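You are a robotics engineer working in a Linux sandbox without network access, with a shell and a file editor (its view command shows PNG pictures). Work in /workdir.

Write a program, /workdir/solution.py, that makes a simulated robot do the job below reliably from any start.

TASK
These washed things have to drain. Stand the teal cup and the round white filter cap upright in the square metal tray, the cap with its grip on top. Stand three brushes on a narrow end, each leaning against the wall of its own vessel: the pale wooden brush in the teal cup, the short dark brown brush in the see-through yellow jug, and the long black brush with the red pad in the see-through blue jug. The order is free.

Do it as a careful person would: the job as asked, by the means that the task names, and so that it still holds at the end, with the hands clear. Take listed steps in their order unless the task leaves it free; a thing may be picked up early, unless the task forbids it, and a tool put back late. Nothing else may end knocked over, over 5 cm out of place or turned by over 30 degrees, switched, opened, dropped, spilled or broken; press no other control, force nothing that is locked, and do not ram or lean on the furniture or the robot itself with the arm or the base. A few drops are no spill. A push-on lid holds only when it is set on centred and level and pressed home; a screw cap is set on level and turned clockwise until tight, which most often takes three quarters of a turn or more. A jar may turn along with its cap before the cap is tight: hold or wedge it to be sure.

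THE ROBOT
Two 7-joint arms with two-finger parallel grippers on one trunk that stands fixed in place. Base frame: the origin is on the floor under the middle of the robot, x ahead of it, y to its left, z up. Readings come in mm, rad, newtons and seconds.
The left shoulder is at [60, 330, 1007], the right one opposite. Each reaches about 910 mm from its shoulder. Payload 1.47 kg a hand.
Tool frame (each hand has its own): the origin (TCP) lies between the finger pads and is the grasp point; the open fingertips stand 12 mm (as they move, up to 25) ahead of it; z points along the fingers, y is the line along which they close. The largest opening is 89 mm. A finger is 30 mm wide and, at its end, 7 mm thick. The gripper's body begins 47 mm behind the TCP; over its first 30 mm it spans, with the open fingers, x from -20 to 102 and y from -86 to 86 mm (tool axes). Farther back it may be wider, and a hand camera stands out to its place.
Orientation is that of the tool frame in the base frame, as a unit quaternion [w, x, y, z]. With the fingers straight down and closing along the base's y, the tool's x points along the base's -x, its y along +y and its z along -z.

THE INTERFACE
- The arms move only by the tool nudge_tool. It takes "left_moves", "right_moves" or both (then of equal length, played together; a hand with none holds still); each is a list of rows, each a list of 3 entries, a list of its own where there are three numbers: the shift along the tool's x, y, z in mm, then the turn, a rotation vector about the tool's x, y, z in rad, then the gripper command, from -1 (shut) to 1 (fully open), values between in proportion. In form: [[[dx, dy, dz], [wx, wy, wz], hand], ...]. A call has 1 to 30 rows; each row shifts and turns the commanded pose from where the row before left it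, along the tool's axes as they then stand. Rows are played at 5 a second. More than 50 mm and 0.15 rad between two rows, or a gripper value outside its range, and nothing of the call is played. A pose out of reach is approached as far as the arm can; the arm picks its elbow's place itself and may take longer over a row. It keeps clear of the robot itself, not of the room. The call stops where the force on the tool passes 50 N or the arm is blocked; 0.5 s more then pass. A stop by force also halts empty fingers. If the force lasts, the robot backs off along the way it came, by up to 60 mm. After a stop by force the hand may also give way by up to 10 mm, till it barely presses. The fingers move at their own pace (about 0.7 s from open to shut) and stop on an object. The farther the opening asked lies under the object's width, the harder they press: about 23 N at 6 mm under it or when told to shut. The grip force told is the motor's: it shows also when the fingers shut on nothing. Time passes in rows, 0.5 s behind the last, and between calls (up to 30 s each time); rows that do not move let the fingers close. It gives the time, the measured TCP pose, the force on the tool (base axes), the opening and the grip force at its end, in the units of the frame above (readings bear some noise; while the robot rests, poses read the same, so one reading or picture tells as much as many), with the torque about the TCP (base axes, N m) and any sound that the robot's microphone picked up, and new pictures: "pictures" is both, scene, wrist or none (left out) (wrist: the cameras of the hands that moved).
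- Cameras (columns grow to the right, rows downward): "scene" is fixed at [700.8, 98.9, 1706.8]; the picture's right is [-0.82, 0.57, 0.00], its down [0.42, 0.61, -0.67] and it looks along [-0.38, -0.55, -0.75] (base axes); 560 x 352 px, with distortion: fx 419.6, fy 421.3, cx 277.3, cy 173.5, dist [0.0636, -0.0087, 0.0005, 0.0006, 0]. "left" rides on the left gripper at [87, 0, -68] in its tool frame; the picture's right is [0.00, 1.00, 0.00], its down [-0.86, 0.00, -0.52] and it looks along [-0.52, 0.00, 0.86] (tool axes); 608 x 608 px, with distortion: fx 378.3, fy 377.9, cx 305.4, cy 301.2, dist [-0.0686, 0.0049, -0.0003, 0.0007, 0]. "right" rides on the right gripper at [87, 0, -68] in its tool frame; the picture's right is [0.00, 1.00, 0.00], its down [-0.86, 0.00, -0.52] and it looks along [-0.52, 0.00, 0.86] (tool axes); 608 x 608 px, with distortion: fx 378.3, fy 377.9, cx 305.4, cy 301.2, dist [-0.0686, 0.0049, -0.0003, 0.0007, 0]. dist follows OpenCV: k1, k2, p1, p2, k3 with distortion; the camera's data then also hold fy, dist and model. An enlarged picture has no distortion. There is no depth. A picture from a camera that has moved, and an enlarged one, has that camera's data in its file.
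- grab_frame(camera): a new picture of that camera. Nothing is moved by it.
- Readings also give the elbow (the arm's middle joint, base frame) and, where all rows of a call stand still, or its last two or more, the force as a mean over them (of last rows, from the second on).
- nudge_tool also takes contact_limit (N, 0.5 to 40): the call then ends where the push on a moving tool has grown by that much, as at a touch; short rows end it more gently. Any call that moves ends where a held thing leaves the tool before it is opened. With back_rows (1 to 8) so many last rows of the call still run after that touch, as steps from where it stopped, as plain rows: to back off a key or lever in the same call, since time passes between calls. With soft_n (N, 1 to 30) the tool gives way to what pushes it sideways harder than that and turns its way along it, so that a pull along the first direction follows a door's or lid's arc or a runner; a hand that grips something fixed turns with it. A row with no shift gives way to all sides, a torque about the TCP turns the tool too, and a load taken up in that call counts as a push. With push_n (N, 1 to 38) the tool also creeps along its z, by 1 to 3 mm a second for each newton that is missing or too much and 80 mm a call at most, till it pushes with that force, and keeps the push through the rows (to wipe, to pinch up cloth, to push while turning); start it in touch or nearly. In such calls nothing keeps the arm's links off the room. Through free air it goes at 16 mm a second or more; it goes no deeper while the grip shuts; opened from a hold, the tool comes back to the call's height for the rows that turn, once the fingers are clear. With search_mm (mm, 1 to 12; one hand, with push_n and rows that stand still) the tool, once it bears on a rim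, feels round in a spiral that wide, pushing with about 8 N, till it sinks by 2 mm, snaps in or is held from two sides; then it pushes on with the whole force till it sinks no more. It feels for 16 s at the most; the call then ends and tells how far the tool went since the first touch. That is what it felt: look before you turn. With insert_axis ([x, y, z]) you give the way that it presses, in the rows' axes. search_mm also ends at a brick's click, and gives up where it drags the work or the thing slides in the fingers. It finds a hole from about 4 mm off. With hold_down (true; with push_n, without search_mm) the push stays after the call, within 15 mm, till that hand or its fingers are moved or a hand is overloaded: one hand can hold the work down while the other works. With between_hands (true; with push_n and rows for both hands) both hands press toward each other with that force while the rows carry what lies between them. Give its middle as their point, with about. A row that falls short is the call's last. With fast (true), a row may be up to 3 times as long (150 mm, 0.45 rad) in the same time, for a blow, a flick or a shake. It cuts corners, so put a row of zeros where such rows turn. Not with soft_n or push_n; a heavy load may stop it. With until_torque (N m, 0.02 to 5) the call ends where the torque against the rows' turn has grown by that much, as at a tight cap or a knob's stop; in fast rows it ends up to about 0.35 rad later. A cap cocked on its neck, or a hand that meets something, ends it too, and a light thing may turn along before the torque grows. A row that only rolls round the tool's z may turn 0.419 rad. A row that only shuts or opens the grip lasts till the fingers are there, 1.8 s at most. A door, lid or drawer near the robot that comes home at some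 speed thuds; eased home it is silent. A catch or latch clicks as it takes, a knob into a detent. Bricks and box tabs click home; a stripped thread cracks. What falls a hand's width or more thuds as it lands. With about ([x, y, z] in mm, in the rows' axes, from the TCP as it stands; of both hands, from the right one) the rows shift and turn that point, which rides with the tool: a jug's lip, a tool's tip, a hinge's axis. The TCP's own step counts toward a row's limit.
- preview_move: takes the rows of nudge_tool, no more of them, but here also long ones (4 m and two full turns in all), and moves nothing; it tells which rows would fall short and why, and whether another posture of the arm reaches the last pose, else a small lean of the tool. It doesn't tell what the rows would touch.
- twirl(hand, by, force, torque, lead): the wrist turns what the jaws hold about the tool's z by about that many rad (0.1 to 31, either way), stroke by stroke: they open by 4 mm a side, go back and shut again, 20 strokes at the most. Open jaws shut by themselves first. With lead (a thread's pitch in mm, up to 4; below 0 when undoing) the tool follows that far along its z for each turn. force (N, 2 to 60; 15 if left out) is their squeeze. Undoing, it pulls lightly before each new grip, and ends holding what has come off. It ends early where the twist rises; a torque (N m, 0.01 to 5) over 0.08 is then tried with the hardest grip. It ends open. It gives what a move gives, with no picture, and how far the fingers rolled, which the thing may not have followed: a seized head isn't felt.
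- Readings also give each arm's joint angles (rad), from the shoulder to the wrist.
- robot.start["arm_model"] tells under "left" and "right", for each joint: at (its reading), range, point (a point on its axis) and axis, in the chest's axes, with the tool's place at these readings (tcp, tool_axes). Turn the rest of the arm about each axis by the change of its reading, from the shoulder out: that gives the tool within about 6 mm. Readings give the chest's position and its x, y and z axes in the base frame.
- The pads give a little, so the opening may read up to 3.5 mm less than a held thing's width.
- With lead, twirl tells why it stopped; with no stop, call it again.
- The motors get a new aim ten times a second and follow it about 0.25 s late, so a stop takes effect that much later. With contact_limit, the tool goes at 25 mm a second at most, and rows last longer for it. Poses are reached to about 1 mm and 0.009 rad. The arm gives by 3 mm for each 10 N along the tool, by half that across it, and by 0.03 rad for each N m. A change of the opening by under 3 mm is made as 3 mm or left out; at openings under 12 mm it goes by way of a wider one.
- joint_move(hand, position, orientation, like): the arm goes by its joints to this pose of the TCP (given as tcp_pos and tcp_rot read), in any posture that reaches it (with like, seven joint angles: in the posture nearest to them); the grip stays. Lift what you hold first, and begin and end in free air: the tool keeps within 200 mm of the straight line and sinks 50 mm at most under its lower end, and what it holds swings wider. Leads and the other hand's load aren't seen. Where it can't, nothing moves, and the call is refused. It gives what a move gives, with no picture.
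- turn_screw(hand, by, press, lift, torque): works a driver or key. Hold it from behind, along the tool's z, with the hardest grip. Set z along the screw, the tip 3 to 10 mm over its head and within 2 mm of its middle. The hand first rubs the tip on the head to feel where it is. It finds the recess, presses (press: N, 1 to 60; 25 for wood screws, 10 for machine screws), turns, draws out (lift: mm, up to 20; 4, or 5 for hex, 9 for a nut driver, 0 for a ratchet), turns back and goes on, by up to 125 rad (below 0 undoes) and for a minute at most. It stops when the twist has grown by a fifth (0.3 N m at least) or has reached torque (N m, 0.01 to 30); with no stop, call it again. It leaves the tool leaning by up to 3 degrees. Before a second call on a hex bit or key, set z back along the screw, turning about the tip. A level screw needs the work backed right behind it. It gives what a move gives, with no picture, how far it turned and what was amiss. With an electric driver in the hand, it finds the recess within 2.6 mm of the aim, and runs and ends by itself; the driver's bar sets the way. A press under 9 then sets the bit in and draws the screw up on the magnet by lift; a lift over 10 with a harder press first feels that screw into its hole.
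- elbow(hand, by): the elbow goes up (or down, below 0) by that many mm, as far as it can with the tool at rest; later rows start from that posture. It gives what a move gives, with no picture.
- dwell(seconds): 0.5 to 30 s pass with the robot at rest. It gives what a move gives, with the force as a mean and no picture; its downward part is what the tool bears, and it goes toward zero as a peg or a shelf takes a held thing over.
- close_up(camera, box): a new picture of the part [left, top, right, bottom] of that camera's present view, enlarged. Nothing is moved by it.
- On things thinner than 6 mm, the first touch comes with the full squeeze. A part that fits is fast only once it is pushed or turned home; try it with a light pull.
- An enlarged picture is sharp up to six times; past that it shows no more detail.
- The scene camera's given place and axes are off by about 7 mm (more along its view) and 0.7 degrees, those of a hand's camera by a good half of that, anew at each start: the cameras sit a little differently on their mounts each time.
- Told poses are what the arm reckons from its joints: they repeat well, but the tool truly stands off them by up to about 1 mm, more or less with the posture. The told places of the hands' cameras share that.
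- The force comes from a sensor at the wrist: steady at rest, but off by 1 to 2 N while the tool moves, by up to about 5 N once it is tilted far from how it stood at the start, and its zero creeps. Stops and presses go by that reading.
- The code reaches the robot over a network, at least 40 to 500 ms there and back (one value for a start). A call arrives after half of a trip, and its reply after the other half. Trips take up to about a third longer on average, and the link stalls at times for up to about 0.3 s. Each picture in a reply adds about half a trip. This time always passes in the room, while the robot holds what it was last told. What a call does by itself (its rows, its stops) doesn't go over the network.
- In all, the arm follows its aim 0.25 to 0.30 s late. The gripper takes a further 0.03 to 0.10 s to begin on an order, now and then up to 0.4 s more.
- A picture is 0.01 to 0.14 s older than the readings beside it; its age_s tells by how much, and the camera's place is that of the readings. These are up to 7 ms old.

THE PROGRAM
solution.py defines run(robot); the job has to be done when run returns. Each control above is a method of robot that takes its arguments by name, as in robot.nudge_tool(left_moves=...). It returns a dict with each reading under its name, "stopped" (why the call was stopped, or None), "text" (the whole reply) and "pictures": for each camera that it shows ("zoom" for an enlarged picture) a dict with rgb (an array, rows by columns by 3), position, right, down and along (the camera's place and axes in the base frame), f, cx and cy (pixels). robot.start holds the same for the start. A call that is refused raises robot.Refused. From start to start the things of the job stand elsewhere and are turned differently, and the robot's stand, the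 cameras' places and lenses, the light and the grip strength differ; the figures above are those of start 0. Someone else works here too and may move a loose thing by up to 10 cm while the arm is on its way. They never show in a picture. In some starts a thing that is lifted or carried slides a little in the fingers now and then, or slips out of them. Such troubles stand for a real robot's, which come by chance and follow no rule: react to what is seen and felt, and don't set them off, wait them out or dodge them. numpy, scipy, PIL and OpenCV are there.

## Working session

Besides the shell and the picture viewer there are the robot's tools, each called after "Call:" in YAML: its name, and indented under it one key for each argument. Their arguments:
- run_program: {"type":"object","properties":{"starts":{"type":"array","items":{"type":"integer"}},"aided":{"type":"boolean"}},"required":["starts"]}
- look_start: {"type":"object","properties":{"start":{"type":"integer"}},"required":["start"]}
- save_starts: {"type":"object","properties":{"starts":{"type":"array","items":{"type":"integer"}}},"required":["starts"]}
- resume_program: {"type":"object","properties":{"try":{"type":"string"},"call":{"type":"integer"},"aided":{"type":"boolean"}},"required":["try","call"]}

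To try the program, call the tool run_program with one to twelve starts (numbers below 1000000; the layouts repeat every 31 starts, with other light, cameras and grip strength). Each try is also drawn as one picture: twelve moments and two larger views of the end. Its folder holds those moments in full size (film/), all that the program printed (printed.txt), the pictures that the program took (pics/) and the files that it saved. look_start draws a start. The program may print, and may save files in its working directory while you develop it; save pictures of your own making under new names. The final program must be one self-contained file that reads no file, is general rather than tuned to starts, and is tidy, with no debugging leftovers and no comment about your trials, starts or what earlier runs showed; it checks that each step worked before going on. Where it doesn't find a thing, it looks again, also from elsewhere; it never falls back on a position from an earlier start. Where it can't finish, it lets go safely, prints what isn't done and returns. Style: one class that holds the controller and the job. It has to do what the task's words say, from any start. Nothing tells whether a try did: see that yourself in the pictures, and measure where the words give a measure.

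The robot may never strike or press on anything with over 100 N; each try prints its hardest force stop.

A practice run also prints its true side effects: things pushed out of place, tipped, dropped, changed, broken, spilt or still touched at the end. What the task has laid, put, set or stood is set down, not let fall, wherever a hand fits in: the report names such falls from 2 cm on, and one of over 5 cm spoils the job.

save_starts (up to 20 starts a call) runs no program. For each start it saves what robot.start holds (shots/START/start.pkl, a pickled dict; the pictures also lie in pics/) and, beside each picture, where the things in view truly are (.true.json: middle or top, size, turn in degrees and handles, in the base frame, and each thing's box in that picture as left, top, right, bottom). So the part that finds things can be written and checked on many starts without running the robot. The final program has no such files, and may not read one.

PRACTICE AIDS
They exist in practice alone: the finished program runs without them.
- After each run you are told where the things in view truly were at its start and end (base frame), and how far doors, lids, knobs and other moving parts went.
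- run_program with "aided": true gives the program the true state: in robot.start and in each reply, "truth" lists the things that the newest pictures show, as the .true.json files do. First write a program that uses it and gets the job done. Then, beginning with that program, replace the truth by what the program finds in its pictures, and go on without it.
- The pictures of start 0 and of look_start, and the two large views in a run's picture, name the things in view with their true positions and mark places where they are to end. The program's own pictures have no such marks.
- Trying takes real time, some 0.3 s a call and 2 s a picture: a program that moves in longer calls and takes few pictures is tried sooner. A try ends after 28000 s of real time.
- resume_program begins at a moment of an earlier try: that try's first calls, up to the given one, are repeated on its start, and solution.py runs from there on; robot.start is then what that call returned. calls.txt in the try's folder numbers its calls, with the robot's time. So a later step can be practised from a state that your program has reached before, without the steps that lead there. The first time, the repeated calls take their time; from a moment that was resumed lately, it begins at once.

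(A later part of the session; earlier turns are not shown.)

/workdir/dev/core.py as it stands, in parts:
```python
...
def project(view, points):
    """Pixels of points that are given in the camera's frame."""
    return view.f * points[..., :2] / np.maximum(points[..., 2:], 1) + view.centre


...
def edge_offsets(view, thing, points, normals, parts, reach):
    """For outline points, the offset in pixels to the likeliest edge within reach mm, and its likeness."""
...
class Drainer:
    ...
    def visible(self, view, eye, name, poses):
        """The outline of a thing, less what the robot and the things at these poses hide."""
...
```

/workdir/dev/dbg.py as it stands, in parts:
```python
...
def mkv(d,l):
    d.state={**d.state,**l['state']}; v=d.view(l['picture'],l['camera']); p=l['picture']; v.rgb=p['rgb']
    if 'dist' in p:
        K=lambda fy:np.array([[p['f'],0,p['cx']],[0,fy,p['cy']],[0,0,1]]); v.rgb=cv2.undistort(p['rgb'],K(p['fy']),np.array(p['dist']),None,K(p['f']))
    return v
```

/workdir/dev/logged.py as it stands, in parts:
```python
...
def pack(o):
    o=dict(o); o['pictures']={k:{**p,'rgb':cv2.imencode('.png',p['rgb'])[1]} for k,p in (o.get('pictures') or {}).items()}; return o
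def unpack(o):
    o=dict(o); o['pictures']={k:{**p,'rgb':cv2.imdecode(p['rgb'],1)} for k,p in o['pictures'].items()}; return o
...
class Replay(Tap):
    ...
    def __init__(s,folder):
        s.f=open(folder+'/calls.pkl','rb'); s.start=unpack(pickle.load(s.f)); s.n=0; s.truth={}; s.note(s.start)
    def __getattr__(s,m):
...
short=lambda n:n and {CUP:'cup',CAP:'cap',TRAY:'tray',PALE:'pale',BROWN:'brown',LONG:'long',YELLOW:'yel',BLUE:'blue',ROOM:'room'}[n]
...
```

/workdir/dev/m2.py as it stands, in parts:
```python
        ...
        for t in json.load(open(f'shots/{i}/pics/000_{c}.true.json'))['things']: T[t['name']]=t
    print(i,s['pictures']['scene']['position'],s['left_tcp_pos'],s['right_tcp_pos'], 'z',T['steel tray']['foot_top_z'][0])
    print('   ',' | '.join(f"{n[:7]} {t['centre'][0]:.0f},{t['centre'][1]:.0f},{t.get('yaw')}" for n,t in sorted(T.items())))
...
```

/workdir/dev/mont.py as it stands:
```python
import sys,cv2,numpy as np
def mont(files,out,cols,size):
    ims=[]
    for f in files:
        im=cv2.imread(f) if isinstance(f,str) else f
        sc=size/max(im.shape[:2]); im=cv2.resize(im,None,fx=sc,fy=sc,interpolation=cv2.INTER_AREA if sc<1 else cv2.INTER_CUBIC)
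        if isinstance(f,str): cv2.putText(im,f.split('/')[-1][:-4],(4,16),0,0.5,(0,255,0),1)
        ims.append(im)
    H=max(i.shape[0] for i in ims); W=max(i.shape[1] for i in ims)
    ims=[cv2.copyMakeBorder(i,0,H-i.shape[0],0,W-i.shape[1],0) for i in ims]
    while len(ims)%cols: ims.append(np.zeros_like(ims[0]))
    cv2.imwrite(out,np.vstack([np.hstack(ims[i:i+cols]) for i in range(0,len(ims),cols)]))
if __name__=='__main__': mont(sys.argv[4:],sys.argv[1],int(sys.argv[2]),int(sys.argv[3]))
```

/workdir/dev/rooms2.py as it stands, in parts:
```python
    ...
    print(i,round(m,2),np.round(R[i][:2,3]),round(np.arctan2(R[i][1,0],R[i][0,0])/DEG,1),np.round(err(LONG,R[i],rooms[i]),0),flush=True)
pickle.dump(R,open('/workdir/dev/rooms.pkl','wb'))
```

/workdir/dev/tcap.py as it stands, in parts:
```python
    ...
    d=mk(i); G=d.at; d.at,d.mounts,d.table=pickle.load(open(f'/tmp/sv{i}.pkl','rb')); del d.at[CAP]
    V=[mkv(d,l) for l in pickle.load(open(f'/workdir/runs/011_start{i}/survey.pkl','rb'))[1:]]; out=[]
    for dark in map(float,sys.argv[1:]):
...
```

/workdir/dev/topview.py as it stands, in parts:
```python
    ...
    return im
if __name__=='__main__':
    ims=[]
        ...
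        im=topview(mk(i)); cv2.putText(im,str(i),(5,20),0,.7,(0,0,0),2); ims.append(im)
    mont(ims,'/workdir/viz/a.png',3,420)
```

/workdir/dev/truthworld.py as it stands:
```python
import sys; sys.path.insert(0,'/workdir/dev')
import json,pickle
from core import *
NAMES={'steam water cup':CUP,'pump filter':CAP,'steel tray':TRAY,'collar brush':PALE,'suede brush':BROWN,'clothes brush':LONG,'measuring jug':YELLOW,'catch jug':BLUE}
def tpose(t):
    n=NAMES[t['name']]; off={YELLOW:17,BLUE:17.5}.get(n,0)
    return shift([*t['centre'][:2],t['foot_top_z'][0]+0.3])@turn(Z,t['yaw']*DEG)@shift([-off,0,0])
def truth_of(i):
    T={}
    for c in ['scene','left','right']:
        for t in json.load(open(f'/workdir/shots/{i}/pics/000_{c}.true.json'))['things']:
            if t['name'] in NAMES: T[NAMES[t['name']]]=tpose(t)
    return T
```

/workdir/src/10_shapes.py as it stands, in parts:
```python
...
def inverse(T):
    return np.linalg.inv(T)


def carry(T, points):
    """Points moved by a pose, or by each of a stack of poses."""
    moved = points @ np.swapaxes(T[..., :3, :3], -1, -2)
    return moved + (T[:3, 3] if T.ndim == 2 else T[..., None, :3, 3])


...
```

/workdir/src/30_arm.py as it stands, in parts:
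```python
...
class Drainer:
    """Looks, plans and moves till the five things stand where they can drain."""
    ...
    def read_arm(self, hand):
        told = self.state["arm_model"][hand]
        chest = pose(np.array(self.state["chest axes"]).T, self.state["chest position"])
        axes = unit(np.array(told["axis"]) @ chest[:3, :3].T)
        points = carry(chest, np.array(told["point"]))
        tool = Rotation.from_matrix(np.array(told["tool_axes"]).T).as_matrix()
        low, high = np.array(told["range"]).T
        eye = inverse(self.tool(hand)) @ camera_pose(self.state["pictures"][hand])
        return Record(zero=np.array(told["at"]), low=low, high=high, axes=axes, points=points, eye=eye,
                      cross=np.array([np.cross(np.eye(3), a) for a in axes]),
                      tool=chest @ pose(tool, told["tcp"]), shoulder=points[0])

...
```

```bash
cd /workdir && cat > dev/brief.sh <<'E'
#!/bin/bash
# notable lines only
for f in "$@"; do echo "== $f"; grep -E "STOP|TRAVEL|REFUSED|DROPPED|LOST|NOT DONE|take False|replan|fallen|Not done|Traceback|Error|touch=False|mv[0-9]{2}|->None|end clock" $f/log.txt | grep -v " sss .*mv1[0-4]\." | cut -c1-170 | head -${N:-14}; done
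E
chmod +x dev/brief.sh; dev/brief.sh runs/013_start{18,5,24,17,14}
```

```text
== runs/013_start18
#18    TRAVEL right the arm fell short
#19    STOP right stopped in row 3 (left hand): the force on the tool passed its limit at 66 N (the readings are from after the stop) (hand on the other arm); the command
#19    TRAVEL right stopped in row 3 (left hand): the force on the tool passed its limit at 66 N (the readings are from after the stop) (hand on the other arm); the comma
#20    STOP right stopped in row 3 (left hand): the force on the tool passed its limit at 64 N (the readings are from after the stop) (hand on the other arm); the command
#20    TRAVEL right stopped in row 3 (left hand): the force on the tool passed its limit at 64 N (the readings are from after the stop) (hand on the other arm); the comma
#27    STOP left stopped in row 7 (left hand): the force on the tool changed by as much as was asked; the commanded pose now lies on the row's line, as far along as the t
#28    see cup l m0.77 mv68.0 e(0,0,1)
#29   take False
#108    see pale ls m0.48 mv11.4 e(-4,-0,-1) tilt 68/68
#112    see pale sss m0.44 mv40.5 e(8,7,-1) tilt 72/68
#115    see pale sl m0.41 mv38.9 e(-3,1,-1) tilt 68/68
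#128   replan left ->blue cost 1.0 tilt 102
#141    see long ls m0.53 mv14.1 e(-1,1,-3) tilt 106/106
#145 PLAN brown left ->None cost 4.9 tilt 0 of brown
== runs/013_start5
#87   take False
#91    see pale sss m0.42 mv77.0 e(-1,4,1)
#108    see pale rs m0.40 mv13.9 e(5,3,-6) tilt 81/76
#108   replan right ->cup cost 3.4 tilt 45
#118    grip 58 -> 58.0 0.1N touch=False dz-8.2
#121    see pale rs m0.46 rival0.45@23 mv10.2 e(2,1,-0) tilt 70/68
#126    see pale sss m0.49 mv21.4 e(-1,0,-0) tilt 75/68
#129    see pale sr m0.51 mv18.4 e(0,-1,1) tilt 68/68
#142   replan left ->yel cost 2.8 tilt 35
#145   replan left ->yel cost 3.1 tilt 31
#148   replan left ->yel cost 2.0 tilt 28
#156   replan left ->yel cost 1.8 tilt 29
#159   replan left ->yel cost 2.2 tilt 26
#164    STOP left stopped in row 11 (left hand): the force on the tool changed by as much as was asked; the commanded pose now lies on the row's line, as far along as the
== runs/013_start24
#159    see brown sr m0.53 mv11.3 e(7,0,-4) tilt 82/74
end clock 351.2 cpu 69
== runs/013_start17
#30    see cup r m0.58 mv81.8 e(1,0,0)
#31   take False
#101    see pale rs m0.36 mv15.4 e(4,1,-4) tilt 83/80
#101   replan right ->cup cost 1.4 tilt 44
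#118    see pale sss m0.32 mv15.9 e(7,6,-1) tilt 73/68
#121    see pale sr m0.38 mv17.3 e(1,0,1) tilt 69/68
#149    see pale sss m0.32 mv16.4 e(7,5,2) tilt 73/68
#152    see pale sr m0.38 mv16.5 e(1,0,2) tilt 69/68
#179    see pale sss m0.31 mv15.9 e(7,4,2) tilt 73/68
#182    see pale sr m0.38 mv15.3 e(1,0,3) tilt 70/68
#188    fallen cap 0.24 e(129,86,-4)
#190    fallen cap 0.19 e(129,86,-4)
#192  LOST cap
Not done: the filter cap does not stand in the metal tray.
== runs/013_start14
#79    see cup sss m0.66 mv29.5 e(1,-1,1)
#109    see pale sss m0.50 mv29.6 e(-1,-8,0) tilt 78/76
#112    see pale sr m0.44 mv28.4 e(-0,0,1) tilt 76/76
#140    see pale sss m0.42 mv85.5 e(20,-59,2) tilt 77/76
#143    see pale sr m0.40 mv84.8 e(-1,1,1) tilt 76/76
#170    see pale sss m0.43 mv84.7 e(18,-53,2) tilt 76/76
#173    see pale sr m0.40 mv78.9 e(-5,4,3) tilt 78/76
#179    fallen cap 0.37 e(139,20,-2) tilt 135/0
Not done: the filter cap does not stand in the metal tray.
end clock 394.7 cpu 80
```

```bash
cd /workdir && sed -n '/^#13[0-9] PLAN/,$p' runs/013_start5/log.txt | cut -c1-130 | head -60; grep -n -B1 -A12 "^#9[0-9] PLAN pale" runs/013_start5/log.txt | head -5; N=22 dev/brief.sh runs/013_start{25,12} | cut -c1-130
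```

```text
#130 PLAN brown left ->yel cost 6.4 tilt 41 of brown long
#133    see brown ls m0.65 mv0.8 e(-0,-2,1)
#136    see brown l m0.28 mv4.3 e(-0,-6,1)
#138    grip 0 -> 36.0 27.8N
#139   take True
#142    see brown ls m0.46 rival0.48@15 mv9.8 e(0,3,-4) tilt 82/76
#142    see yel ls m0.60 mv4.1 e(0,-3,1)
#142    seat shift 9.7 w36.0
#142   replan left ->yel cost 2.8 tilt 35
#145    see brown ls m0.49 mv7.0 e(1,5,-6) tilt 81/71
#145    see yel ls m0.54 mv4.7 e(2,1,1)
#145    seat shift 11.9 w36.0
#145   replan left ->yel cost 3.1 tilt 31
#148    see brown ls m0.45 mv9.0 e(1,9,-10) tilt 79/66
#148    see yel ls m0.54 mv0.3 e(3,1,1)
#148    seat shift 7.4 w36.0
#148   replan left ->yel cost 2.0 tilt 28
#151    see brown ls m0.43 rival0.47@7 mv2.0 e(1,9,-9) tilt 76/63
#151    see yel ls m0.53 mv0.9 e(3,1,1)
#151    seat shift 2.1 w36.0
#155    see brown ls m0.41 rival0.44@7 mv2.5 e(1,9,-11) tilt 75/63
#155    see yel ls m0.48 mv7.8 e(4,5,-3) tilt 0/5
#155    seat shift 8.9 w36.0
#156   replan left ->yel cost 1.8 tilt 29
#159    see brown ls m0.46 mv4.4 e(1,10,-11) tilt 79/64
#159    see yel ls m0.52 mv6.1 e(3,2,1)
#159    seat shift 6.6 w36.0
#159   replan left ->yel cost 2.2 tilt 26
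#162    see brown ls m0.44 mv2.1 e(1,10,-11) tilt 77/61
#162    see yel ls m0.52 mv0.6 e(3,2,1)
#162    seat shift 1.9 w36.0
#164    STOP left stopped in row 11 (left hand): the force on the tool changed by as much as was asked; the commanded pose now lie
#166    see brown ls m0.45 mv1.2 e(0,9,-12) tilt 76/61
#166    see yel ls m0.46 rival0.51@8 mv13.0 e(1,4,0)
#166    seat shift 14.0 w36.0
#167   replan left ->yel cost 2.6 tilt 25
#170    grip 58 -> 58.0 0.1N touch=True dz-3.2
#171  inspect brown
#176    see brown sl m0.42 mv19.9 e(-2,-1,6) tilt 79/79
#177   put brown NOT DONE
#180    see pale sss m0.49 mv21.2 e(-3,-0,1) tilt 75/68
#180  inspect pale
#183    see pale sr m0.50 mv20.3 e(0,-1,2) tilt 68/68
#184    see brown sss m0.57 mv8.3 e(-2,-5,6) tilt 83/79
#184    see yel sss m0.63 mv7.1 e(-1,-2,1)
#184    see cap sss m0.33 mv0.7 e(0,-1,1)
#184 PLAN long left ->blue cost 2.2 tilt 88 of brown long
#187    see long ls m0.54 mv3.1 e(0,-3,0)
#190    see long l m0.60 mv0.9 e(-0,-3,0)
#192    grip 0 -> 46.4 27.9N
#193    STOP left stopped in row 4 (left hand): the held thing left the tool; the commanded pose is now the measured one [-0.6, 0.
#193   take True
#194   DROPPED [ 866.1   97.  1159.3] 902.414266893028
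#195  inspect long
#200    see long sl m0.02 rival0.10@101 mv3.6 e(259,97,0)
#202    see long sll m0.02 rival0.09@100 mv4.1 e(259,97,0)
#202    fallen long 0.17 e(438,69,1) tilt 178/0
#204    see long slll m0.02 rival0.08@100 mv3.3 e(259,97,0)
#204    fallen long 0.16 e(435,50,1) tilt 179/0
#206  LOST long
42-#95    see cap sss m0.35 mv0.8 e(0,-1,1)
43:#95 PLAN pale right ->cup cost 2.4 tilt 51 of pale brown long
44-#98    see pale rs m0.61 mv0.7 e(-1,-2,1)
45-#101    see pale r m0.50 mv0.9 e(0,-2,1)
46-#103    grip 0 -> 36.0 27.6N
== runs/013_start25
#33    see cup rs m0.53 mv11.9 e(-2,-2,14) tilt 4/1
#33   replan right ->tray cost 10.7 tilt 5
#38    STOP right stopped in row 7 (right hand): the force on the tool changed by as much as was asked; the commanded pose now lie
#40    see cup rs m0.45 mv12.8 e(-1,1,10) tilt 7/2
#41   replan right ->tray cost 11.3 tilt 6
#44    see cup rs m0.58 mv12.6 e(-2,-2,7) tilt 5/5
#44   replan right ->tray cost 10.9 tilt 4
#51    see cup rs m0.40 rival0.45@10 mv10.2 e(-3,1,4)
#74    see cap rs m0.39 mv13.9 e(-0,-2,13) tilt 7/0
#74   replan right ->tray cost 3.7 tilt 24
#77    see tray rs m0.62 mv15.1 e(2,-17,-1)
#77   replan right ->tray cost 3.9 tilt 25
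#90    see cap rs m0.39 mv14.4 e(-0,-1,1)
#94    see cup sss m0.53 mv20.2 e(9,-25,1)
#97    see cup sr m0.55 mv27.7 e(-1,-2,1)
#110    see tray rs m0.57 mv17.0 e(0,-4,-1)
#110   replan right ->tray cost 11.0 tilt 32
#115    STOP right stopped in row 8 (right hand): the force on the tool changed by as much as was asked; the commanded pose now li
#118   replan right ->tray cost 10.7 tilt 26
#121   replan right ->tray cost 10.5 tilt 31
#134    see cup rs m0.52 mv16.1 e(0,-1,1)
#151    see pale rs m0.39 mv13.3 e(-7,-0,5) tilt 84/81
== runs/013_start12
#135 PLAN brown right ->None cost 1.5 tilt 25 of brown
#157   put brown NOT DONE
#174   replan left ->yel cost 1.6 tilt 40
Not done: the pale wooden brush does not stand in the teal cup.
end clock 885.8 cpu 156
```

```bash
cd /workdir && grep -h survey runs/013_start*/log.txt; cat > dev/cases.py <<'E'
from dbg import *
from logged import unpack,short,Logged
def load_all(path):
    f=open(path,'rb'); out=[]
    while True:
        try: out.append(pickle.load(f))
        except EOFError: return out
class Run:
    def __init__(s,folder):
        s.folder=folder if '/' in folder else '/workdir/runs/'+folder; s.calls=load_all(s.folder+'/calls.pkl'); s.cases=load_all(s.folder+'/cases.pkl')
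        s.d=Drainer(Record(start=unpack(s.calls[0])))
    def reply(s,n): return s.calls[n][2] if n else s.calls[0]
    def view(s,n,camera):
        o=unpack(s.reply(n)); p=o['pictures']; st={k:v for k,v in o.items() if k not in('pictures','truth')}
        v=mkv(s.d,dict(state=st,picture=p.get('zoom') or p[camera],camera=camera)); v.call=n; return v
    def setup(s,c):
        d=s.d; d.at=dict(c['at']); d.mounts=dict(c['mounts']); d.table=c['table']; d.load=c['load'] and Record(**c['load'])
        return [s.view(*k) for k in c['calls']]
    def case(s,n,name): return next(c for c in s.cases if c['n']==n and short(c['name'])==name)
def crop(d,v,name,T,size=400,plain=False,pad=1.25):
    m=carry(inverse(d.eye(v))@T,MODELS[name].middle); c=project(v,m); r=v.f*MODELS[name].radius*pad/m[2]; z=size/2/r
    im=cv2.warpAffine((255*(v.rgb[:,:,::-1]/255.)**.7).astype('u1'),np.array([[z,0,size/2-z*c[0]],[0,z,size/2-z*c[1]]]),(size,size),flags=cv2.INTER_CUBIC)
    if not plain:
        P,N,I=d.visible(v,d.eye(v),name,{**d.at,name:T})
        if len(P)>5:
            o,l,sc=edge_offsets(v,MODELS[name],P,N,I,3); g=l*np.exp(-.5*(o/(1+sc))**2)
            for p,k in zip((project(v,P)-c)*z+size/2,g): cv2.circle(im,np.round(p*8).astype(int),10,(0,255,0) if k>.3 else (0,0,255),-1,cv2.LINE_AA,3)
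    cv2.putText(im,f'{v.call}{v.camera[0]}',(4,16),0,.5,(255,255,0),1); return im
if __name__=='__main__':
    ims=[]
    for a in sys.argv[1:]:
        f,n,name=a.split(':'); R=Run(f); c=R.case(int(n),name); V=R.setup(c)
        ims+=[crop(R.d,v,c['name'],c['result'][1],330) for v in V]
    mont(ims,'/workdir/viz/a.png',4,330)
E
cd dev; python cases.py 013_start5:142:brown 013_start5:148:brown 013_start25:33:cup 013_start25:74:cap 013_start17:101:pale 013_start5:108:pale
```

```text
#25 survey table 906.7 room cupe(2,1,1) traye(2,2,-0) palee(-0,1,1) browne(2,-0,1) longe(1,-1,-0) yele(0,1,1) bluee(0,2,0) cape(1,1,0)
#25 survey table 904.6 room cupe(0,-0,-0) traye(1,-2,-0) palee(-0,-1,1) browne(-1,-1,1) longe(0,-1,-0) yele(-1,1,-0) bluee(0,-2,0) cape(-0,-0,0)
#25 survey table 899.2 room cupe(-0,0,0) traye(2,-0,0) palee(-0,-0,0) browne(-1,1,0) longe(-0,0,0) yele(-0,-0,0) bluee(2,0,1) cape(-0,-0,-0)
#24 survey table 893.2 room cupe(2,-0,0) traye(3,-2,0) palee(1,-0,0) browne(2,-0,0) longe(2,-0,0) yele(3,0,0) bluee(3,-0,1) cape(2,-0,-0)
#22 survey table 903.6 room cupe(-0,0,1) traye(-3,-2,-0) palee(-0,0,1) browne(-2,-2,1) longe(-1,-1,-0) yele(-1,-0,1) bluee(-2,1,0) cape(-0,0,0)
#21 survey table 893.2 room cupe(1,-1,0) traye(1,-3,-1) palee(0,-0,0) browne(0,-1,0) longe(-0,-2,-1) yele(1,0,0) bluee(2,-1,-0) cape(-0,-1,-0)
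#21 survey table 892.4 room cupe(1,-1,0) traye(2,1,-1) palee(-1,-1,0) browne(0,-0,0) longe(-1,-1,-1) yele(0,0,0) bluee(1,-1,-0) cape(-0,-0,0)
#25 survey table 902.4 room cupe(1,-0,1) traye(1,-2,0) palee(-0,-1,1) browne(0,-2,1) longe(1,-0,0) yele(2,-1,1) bluee(2,-1,1) cape(1,-1,1)
```

View /workdir/viz/a.png

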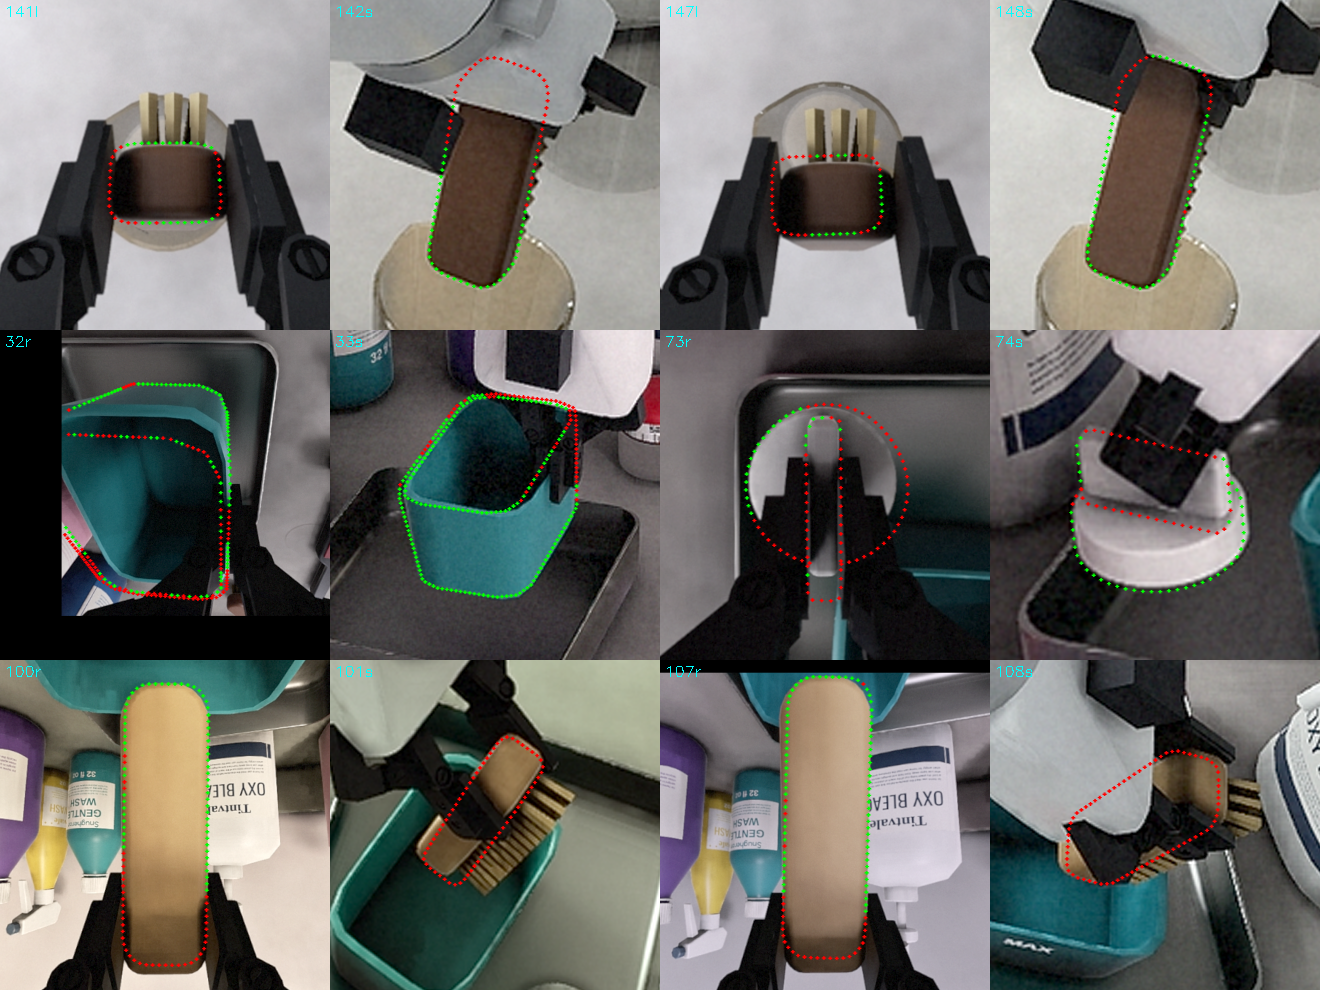

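```bash
cd /workdir/dev && cat > /tmp/t.py <<'E'
import sys; sys.path.insert(0,'/workdir/dev')
from cases import *
R=Run('013_start25')
print([k for k in R.reply(32)], [k for k in R.reply(33)])
for n in range(26,45):
    m,k,o=R.calls[n]; t=[x for x in o.get('truth',[]) if x['name']=='steam water cup']
    print(n,m,o.get('clock'),o.get('right_tcp_pos'),o.get('right_gripper_width'),t and (t[0]['centre'],t[0]['tilt']),{c:np.round(p['position'],1) for c,p in o['pictures'].items()})
for c in R.cases:
    if c['name']==CUP and c['n']<52: print(c['n'],carry(c['at'][CUP],MODELS[CUP].middle),carry(c['result'][1],MODELS[CUP].middle),c['result'][0])
print(c['mounts'])
E
python /tmp/t.py
```

```text
['stopped', 'text', 'taken', 'truth', 'pictures'] ['stopped', 'text', '2.74 times; it has an f, cx and cy of its own', 'truth', 'pictures']
26 nudge_tool 83.9 [660.3, -136.9, 956.7] 28.7 ([661.0, -95.0, 925.0], 0) {}
27 grab_frame None None None ([661.0, -95.0, 925.0], 0) {'right': array([ 747.1, -144.4, 1024. ])}
28 nudge_tool 86.0 [660.3, -136.9, 956.7] 28.7 ([661.0, -95.0, 925.0], 0) {}
29 nudge_tool 87.7 [660.2, -136.9, 956.7] 2.7 ([662.0, -96.0, 926.0], 0) {}
30 nudge_tool 89.4 [660.0, -137.4, 1001.4] 2.7 ([661.0, -97.0, 971.0], 0) {}
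31 nudge_tool 94.8 [711.4, -288.3, 1025.9] 2.7 ([752.0, -289.0, 988.0], 1) {}
32 grab_frame None None None ([752.0, -289.0, 988.0], 1) {'right': array([ 705. , -375.7, 1092.9])}
33 close_up None None None ([752.0, -289.0, 988.0], 1) {'zoom': array([ 402.2,  602.3, 1626.6])}
34 nudge_tool 98.8 [710.4, -289.6, 1020.3] 2.7 ([752.0, -288.0, 983.0], 4) {}
35 grab_frame None None None ([752.0, -288.0, 983.0], 4) {'right': array([ 704.7, -380.8, 1081.6])}
36 close_up None None None ([752.0, -288.0, 983.0], 4) {'zoom': array([ 402.2,  602.3, 1626.6])}
37 nudge_tool 101.9 [711.2, -287.4, 1020.2] 2.7 ([752.0, -288.0, 982.0], 2) {}
38 nudge_tool 105.1 [711.2, -289.0, 969.6] 2.7 ([752.0, -289.0, 932.0], 2) {}
39 grab_frame None None None ([752.0, -289.0, 932.0], 2) {'right': array([ 705. , -378.4, 1033.7])}
40 close_up None None None ([752.0, -289.0, 932.0], 2) {'zoom': array([ 402.2,  602.3, 1626.6])}
41 nudge_tool 109.0 [711.0, -289.3, 1023.0] 2.7 ([752.0, -289.0, 985.0], 2) {}
42 nudge_tool 111.3 [710.8, -286.9, 1024.7] 2.7 ([751.0, -292.0, 983.0], 5) {}
43 grab_frame None None None ([751.0, -292.0, 983.0], 5) {'right': array([ 705.8, -367.7, 1100. ])}
44 close_up None None None ([751.0, -292.0, 983.0], 5) {'zoom': array([ 402.2,  602.3, 1626.6])}
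24 [661.9 -95.7 925.4] [660.9 -96.5 925.4] 0.6619431238751344
27 [660.9 -96.5 925.4] [661.2 -96.7 925.4] 0.6014799580793018
33 [ 751.8 -288.9  994.8] [ 750.4 -291.3 1001.5] 0.5265662044165809
36 [ 749.5 -290.9  995.8] [ 749.5 -290.7  995.2] 0.5787271987359124
40 [ 750.  -291.4  944.1] [ 750.6 -288.3  941.9] 0.44959426069289243
44 [ 749.6 -290.   996.2] [ 749.  -293.8  990.4] 0.5751539884368305
47 [ 750.  -290.5  995.8] [ 749.8 -290.4  998. ] 0.6119400358735582
51 [ 750.  -289.7  939.4] [ 749.2 -285.9  933.6] 0.4031824108077876
{'scene': array([34.1, 47.5, -8.1,  0. , -0. ,  0. ]), 'left': array([ 4.6, -1.5,  4.6, -0. , -0. , -0. ]), 'right': array([ 0. , -3. , -3.6, -0. , -0. ,  0. ])}
```

```bash
cd /workdir/dev && python - <<'E'
s=open('cases.py').read()
s=s.replace("""st={k:v for k,v in o.items() if k not in('pictures','truth')}""","""st=next(r for r in map(s.reply,range(n,-1,-1)) if r and 'clock' in r); st={k:v for k,v in st.items() if k not in('pictures','truth')}""")
open('cases.py','w').write(s)
E
cat > /tmp/t.py <<'E'
import sys; sys.path.insert(0,'/workdir/dev')
from cases import *
for f in sorted(glob.glob('/workdir/runs/013*')):
    R=Run(f); m=R.cases[0]['mounts']; print(f[-7:],*[f"{k[0]}{np.r_[v[:3],v[3:]/DEG].round(1)}" for k,v in m.items()])
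    last=None; out=[]
    for c in R.cases:
        if c['load'] and c['load']['name']==c['name']:
            n=c['name']
            if last is None or last[0]!=n or last[1]!=c['load']['width'] or c['n']-last[2]>12: P=c['load']['pose']; out.append('|'+short(n))
            last=(n,c['load']['width'],c['n']); T=c['at'][n]@inverse(c['load']['pose'])@P; t=c['truth'][n]
            e=carry(T,MODELS[n].middle)-t['centre']; out.append(f"({e[0]:.0f},{e[1]:.0f},{e[2]:.0f};{np.arccos(min(T[2,2],1))/DEG-t['tilt']:.0f})")
    print('   ',''.join(out)[:520])
R=Run('013_start5')
for n in (192,193,194): o=R.reply(n); print(n,o['clock'],o['left_tcp_pos'],o['left_gripper_width'],o['left_grip_force'],o['stopped'])
E
python /tmp/t.py
```

```text
start12 s[  6.1 -10.7 -11.6  -0.3   0.1   0.6] l[ 2.7 -1.1  5.  -0.1  0.1 -0.3] r[ 1.8 -5.  -1.8  0.  -0.3 -0.1]
    |cup(2,1,-0;-1)(2,1,-0;-0)|cap(1,0,-0;1)(2,-0,-1;0)|pale(-1,0,-1;-0)(-1,0,-1;-0)|long(1,2,-2;0)(1,2,-2;-0)|brown(2,-1,1;0)(2,-1,-0;-0)|brown(-0,2,0;-1)(0,1,-0;-0)(0,2,0;-0)|pale(1,-1,3;1)(0,-1,2;1)|pale(1,-0,2;1)(0,-0,2;2)|pale(0,-0,4;1)(0,-0,3;1)|pale(0,0,4;1)(1,1,3;2)|pale(1,0,3;1)(1,-0,3;1)|pale(1,1,3;1)(1,-0,2;1)
start13 s[-3.4  6.2 -2.9 -0.1 -0.3 -0. ] l[ 6.   0.5  7.4 -0.1 -0.7  0.3] r[ 2.8 -1.   4.7 -0.1 -0.1  0.1]
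    |cup(-1,-1,-0;-1)(-1,-0,-1;-1)|cap(0,0,0;0)(0,-0,-1;1)|pale(-0,-0,1;-1)(-1,-1,1;-0)|brown(1,0,-1;0)(0,0,0;-0)|long(0,-0,-0;0)(0,-0,-1;-0)
start14 s[ 5.9  1.1 -0.2 -0.2 -0.5 -0.3] l[ 2.5  3.4  6.3 -0.4 -0.3 -0.5] r[-0.4 -0.8 -2.7 -0.1 -0.4 -0.2]
    |cup(0,1,-0;-1)(-0,0,0;0)|cap(0,0,0;0)(-0,-1,-0;-1)|pale(1,-0,1;-0)(-0,-0,1;-0)|brown(-0,0,0;0)(-0,-0,-0;-0)|long(-1,-1,-2;0)(-1,-0,-2;0)
start17 s[  4.9   0.2 -16.5   1.3   0.4  -0.1] l[ 4.1 -2.7  1.8 -0.2  0.1  0.4] r[ 1.3 -6.   9.2 -0.4  0.1 -0.1]
    |cup(0,1,4;-1)(-1,1,4;-1)|cap(1,-1,6;-3)(0,-1,6;-2)|pale(-3,2,-0;-4)(-3,1,1;-4)(-3,2,1;-4)|brown(1,2,-0;0)(1,2,-1;-0)|long(0,-0,1;0)(0,0,2;-0)
start18 s[ 2.7  8.4  8.3 -0.2 -0.1 -0.4] l[ 7.2 -3.5 -6.2 -0.2 -0.4 -0.5] r[-2.7 -0.9 -2.1 -0.4 -0.  -0.4]
    |cup(0,1,0;0)(0,1,0;0)|cap(-1,-1,-1;-0)(-0,-1,0;-0)|pale(-2,1,-2;-0)(-2,1,-2;-0)|long(-0,1,-5;-0)(-1,-0,-4;-0)(-1,1,-4;-0)|brown(-1,-0,0;1)(-2,-0,1;-0)|brown(-2,-2,-2;0)(-2,-2,-2;-0)
start24 s[ 0.8 -2.7 -2.9  0.5 -0.5  0.2] l[ 4.2  3.1 -6.4  0.3  0.8 -0.3] r[  5.5   0.1 -11.    0.1  -0.4  -0.3]
    |cup(-0,0,-0;1)(-1,1,-1;-1)|cap(-1,-1,-0;0)(-0,-1,-0;0)|pale(-0,1,-3;0)(-0,-0,-3;-0)|brown(1,-0,0;-0)(0,-1,1;-0)|long(1,-2,2;-1)(1,-2,1;-1)
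start25 s[34.1 47.5 -8.1  1.5 -1.4  2.5] l[ 4.6 -1.5  4.6 -0.7 -0.3 -0.3] r[ 0.  -3.  -3.6 -0.1 -0.3  0.2]
    |cup(-0,0,7;-1)(-1,-0,6;-0)(-1,-0,6;-0)(-1,1,10;1)(-1,-0,10;0)(-1,-0,10;0)|cap(-0,-0,3;1)(0,-1,3;0)(1,-1,4;0)(0,-1,4;1)|cup(-1,1,4;-0)(0,1,4;0)(0,1,4;1)(0,1,3;1)(-0,1,4;1)(-0,1,3;1)|pale(-4,-0,1;-5)(-3,0,1;-4)(-3,-0,1;-5)|pale(0,0,10;2)(0,1,9;3)(-0,0,10;3)(1,0,9;2)(0,0,10;3)(1,1,9;3)(1,0,9;3)(1,1,9;3)(0,1,13;2)(0,0,13;3)(1,1,14;3)|long(0,-0,-0;0)(1,1,0;-1)(0,-0,-0;-1)|brown(1,-0,-0;-0)(0,-1,0;0)(0,0,-0;-0)|brown(-1,0,-0;0)(-1,0,-0;-0)|pale(1,0,12;3)(1,0,12;3)(1,0,12;4)(2,1,12;4)(2,0,12;4)(2,1,12;3)(2,0,17;3)(2,1,17
_start5 s[ 1.5  3.9  0.5 -0.2 -0.8 -0.1] l[ 2.   1.7 -1.4  0.1 -0.1  0.2] r[-2.4 -1.9  3.7 -0.6 -0.2 -0.3]
    |cup(1,-0,1;-1)(2,-0,1;0)|cap(1,0,3;-1)(1,0,4;0)|pale(0,2,2;0)(1,1,1;-0)(0,1,1;-0)|brown(-1,-1,-1;0)(-1,-1,-1;-0)(-0,-1,-1;0)(-1,-1,-1;-0)(-0,-1,-1;-1)(-1,-2,-1;-0)(-1,-1,-1;-0)(-1,-3,-1;-1)
192 334.7 [603.5, 53.3, 932.9] 46.4 27.9 None
193 336.0 [604.0, 53.6, 977.9] 29.2 2.2 stopped in row 4 (left hand): the held thing left the tool; the commanded pose is now the measured one
194 342.1 [834.0, 88.6, 1213.0] 0.0 22.5 None
```

```bash
cd /workdir/dev && grep -hE "see (pale|cap|long|brown) [rl] m0\.[0-2]" ../runs/013*/log.txt | cut -c1-60 | paste - - ; grep -E "see cap s[rl]+ " ../runs/013*/log.txt | cut -c9-90; python cases.py 013_start13:84:pale 013_start5:136:brown 013_start17:186:cap 013_start14:177:cap 013_start5:142:brown 013_start25:33:cup 013_start17:101:pale
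```

```text
#84    see pale r m0.09 rival0.04@112 mv5.5 e(-2,4,1)	#58    see cap r m0.27 mv0.4 e(-0,-0,-0)
#89    see pale r m0.06 rival0.05@131 mv5.4 e(-1,5,0)	#65    see cap l m0.29 mv1.8 e(-1,-1,0)
#53    see cap r m0.18 rival0.23@12 mv0.7 e(0,-1,-0)	#132    see long r m0.28 mv1.1 e(2,-1,-1)
#83    see pale r m0.01 rival0.18@102 mv5.0 e(-28,69,1)	#136    see brown l m0.28 mv4.3 e(-0,-6,1)
013_start12/log.txt:#194    see cap sr m0.25 mv0.4 e(2,-0,1)
013_start12/log.txt:#196    see cap srr m0.33 mv0.6 e(1,0,1)
013_start12/log.txt:#237    see cap sr m0.26 mv0.4 e(2,0,1)
013_start12/log.txt:#239    see cap srr m0.33 mv0.1 e(1,0,1)
013_start12/log.txt:#281    see cap sr m0.28 mv0.6 e(2,0,1)
013_start12/log.txt:#283    see cap srr m0.35 mv0.2 e(1,0,1)
013_start12/log.txt:#325    see cap sr m0.29 mv0.4 e(2,0,1)
013_start12/log.txt:#327    see cap srr m0.37 mv0.2 e(1,0,1)
013_start12/log.txt:#369    see cap sr m0.30 mv0.9 e(2,0,1)
013_start12/log.txt:#410    see cap sr m0.32 mv0.4 e(2,0,1)
013_start12/log.txt:#451    see cap sr m0.32 mv0.2 e(2,0,1)
013_start13/log.txt:#159    see cap sr m0.38 mv0.9 e(-1,-2,0)
013_start14/log.txt:#177    see cap sr m0.25 mv0.6 e(-1,0,0)
013_start14/log.txt:#179    see cap srr m0.22 mv0.4 e(-1,0,0)
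013_start17/log.txt:#186    see cap sr m0.16 rival0.21@170 mv0.8 e(1,-1,0)
013_start17/log.txt:#188    see cap srr m0.16 rival0.17@173 mv1.1 e(1,-1,0)
013_start17/log.txt:#190    see cap srrr m0.16 mv1.1 e(1,-1,0)
013_start18/log.txt:#205    see cap sl m0.33 mv1.1 e(-1,0,1)
013_start24/log.txt:#155    see cap sr m0.39 mv1.3 e(-0,-1,0)
013_start25/log.txt:#363    see cap sr m0.24 rival0.16@25 mv0.9 e(-1,-0,1)
013_start25/log.txt:#365    see cap srr m0.28 mv0.9 e(-1,-0,1)
013_start25/log.txt:#367    see cap srrr m0.29 mv1.0 e(-1,0,1)
013_start5/log.txt:#216    see cap sr m0.32 mv1.2 e(1,-1,1)
```

View /workdir/viz/a.png

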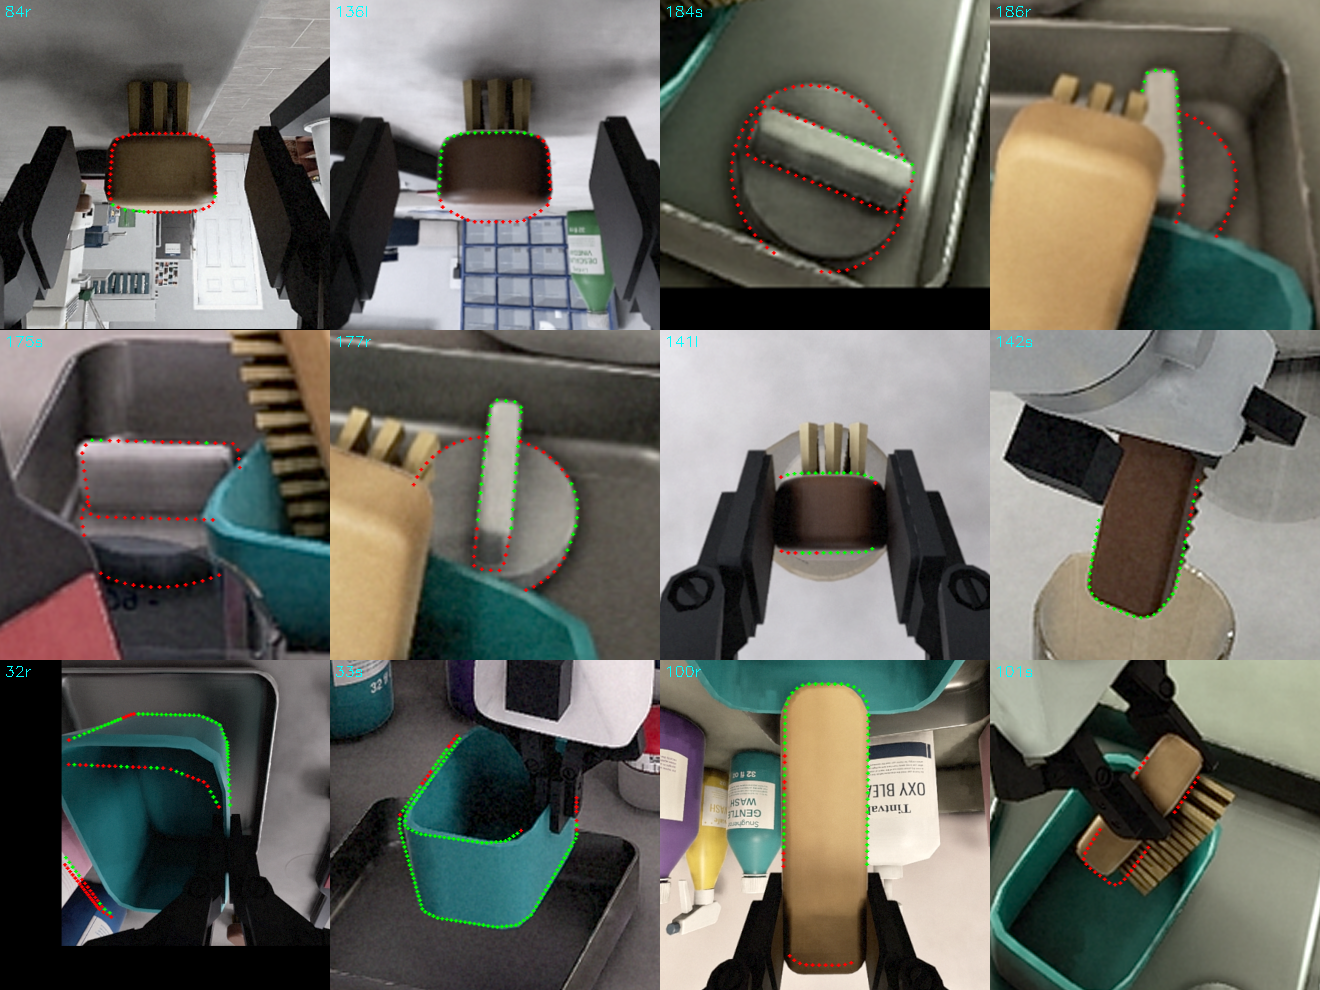

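```bash
cd /workdir && grep -E "pale|grip|seat" runs/013_start12/log.txt | sed -n '14,60p' | grep -v "grip 0\|PLAN" | cut -c1-90 | head -42; cd dev; python cases.py 013_start12:194:pale 013_start12:237:pale 013_start18:108:pale 013_start5:121:pale
```

```text
#83    see pale rs m0.53 mv0.9 e(-1,1,1)
#86    see pale r m0.34 mv4.8 e(2,2,1)
#93    see pale rs m0.38 mv2.4 e(0,-0,0) tilt 76/76
#93    seat shift 3.4 w36.0
#97    see pale rs m0.39 mv0.7 e(0,-1,1) tilt 76/76
#97    seat shift 1.8 w36.0
#100    grip 58 -> 58.0 0.0N touch=True dz0.7
#103    see pale rs m0.48 mv2.6 e(0,-0,3) tilt 76/75
#103   put pale done
#108    see pale sss m0.40 rival0.35@18 mv12.5 e(1,5,3) tilt 79/75
#120    seat shift 3.8 w46.0
#124    seat shift 3.4 w46.0
#127    grip 68 -> 68.0 0.2N touch=True dz-0.7
#135    see pale sss m0.41 mv11.4 e(1,4,3) tilt 78/75
#147    seat shift 4.2 w36.0
#151    seat shift 1.3 w36.0
#154    grip 58 -> 58.0 0.0N touch=True dz-1.7
#162    see pale sss m0.41 mv11.2 e(1,4,3) tilt 78/75
#174    seat shift 7.7 w36.0
#177    seat shift 2.5 w36.0
#181    seat shift 1.6 w36.0
#184    grip 45 -> 45.2 0.0N touch=True dz-2.1
#191    see pale sss m0.40 mv11.0 e(1,4,3) tilt 78/75
#191  inspect tray cup cap pale
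#194    see pale sr m0.43 mv2.2 e(-0,-1,3) tilt 76/75
#211    see pale rs m0.50 mv1.7 e(0,-1,3) tilt 76/75
#214    see pale r m0.43 mv2.4 e(1,-1,2) tilt 76/75
#220    see pale rs m0.35 mv1.4 e(1,-1,2) tilt 76/75
#220    seat shift 3.1 w36.0
#224    see pale rs m0.36 mv0.8 e(0,-1,1) tilt 76/76
#224    seat shift 1.7 w36.0
#227    grip 58 -> 58.0 0.0N touch=True dz1.2
#230    see pale rs m0.50 mv2.3 e(0,-1,3) tilt 76/76
#230   put pale done
#234    see pale sss m0.38 mv10.8 e(1,4,3) tilt 79/76
#234  inspect tray cup cap pale
#237    see pale sr m0.42 mv0.8 e(-1,-1,3) tilt 76/76
#255    see pale rs m0.50 mv0.9 e(0,-1,3) tilt 76/76
#258    see pale r m0.43 mv2.3 e(1,-1,2) tilt 76/76
```

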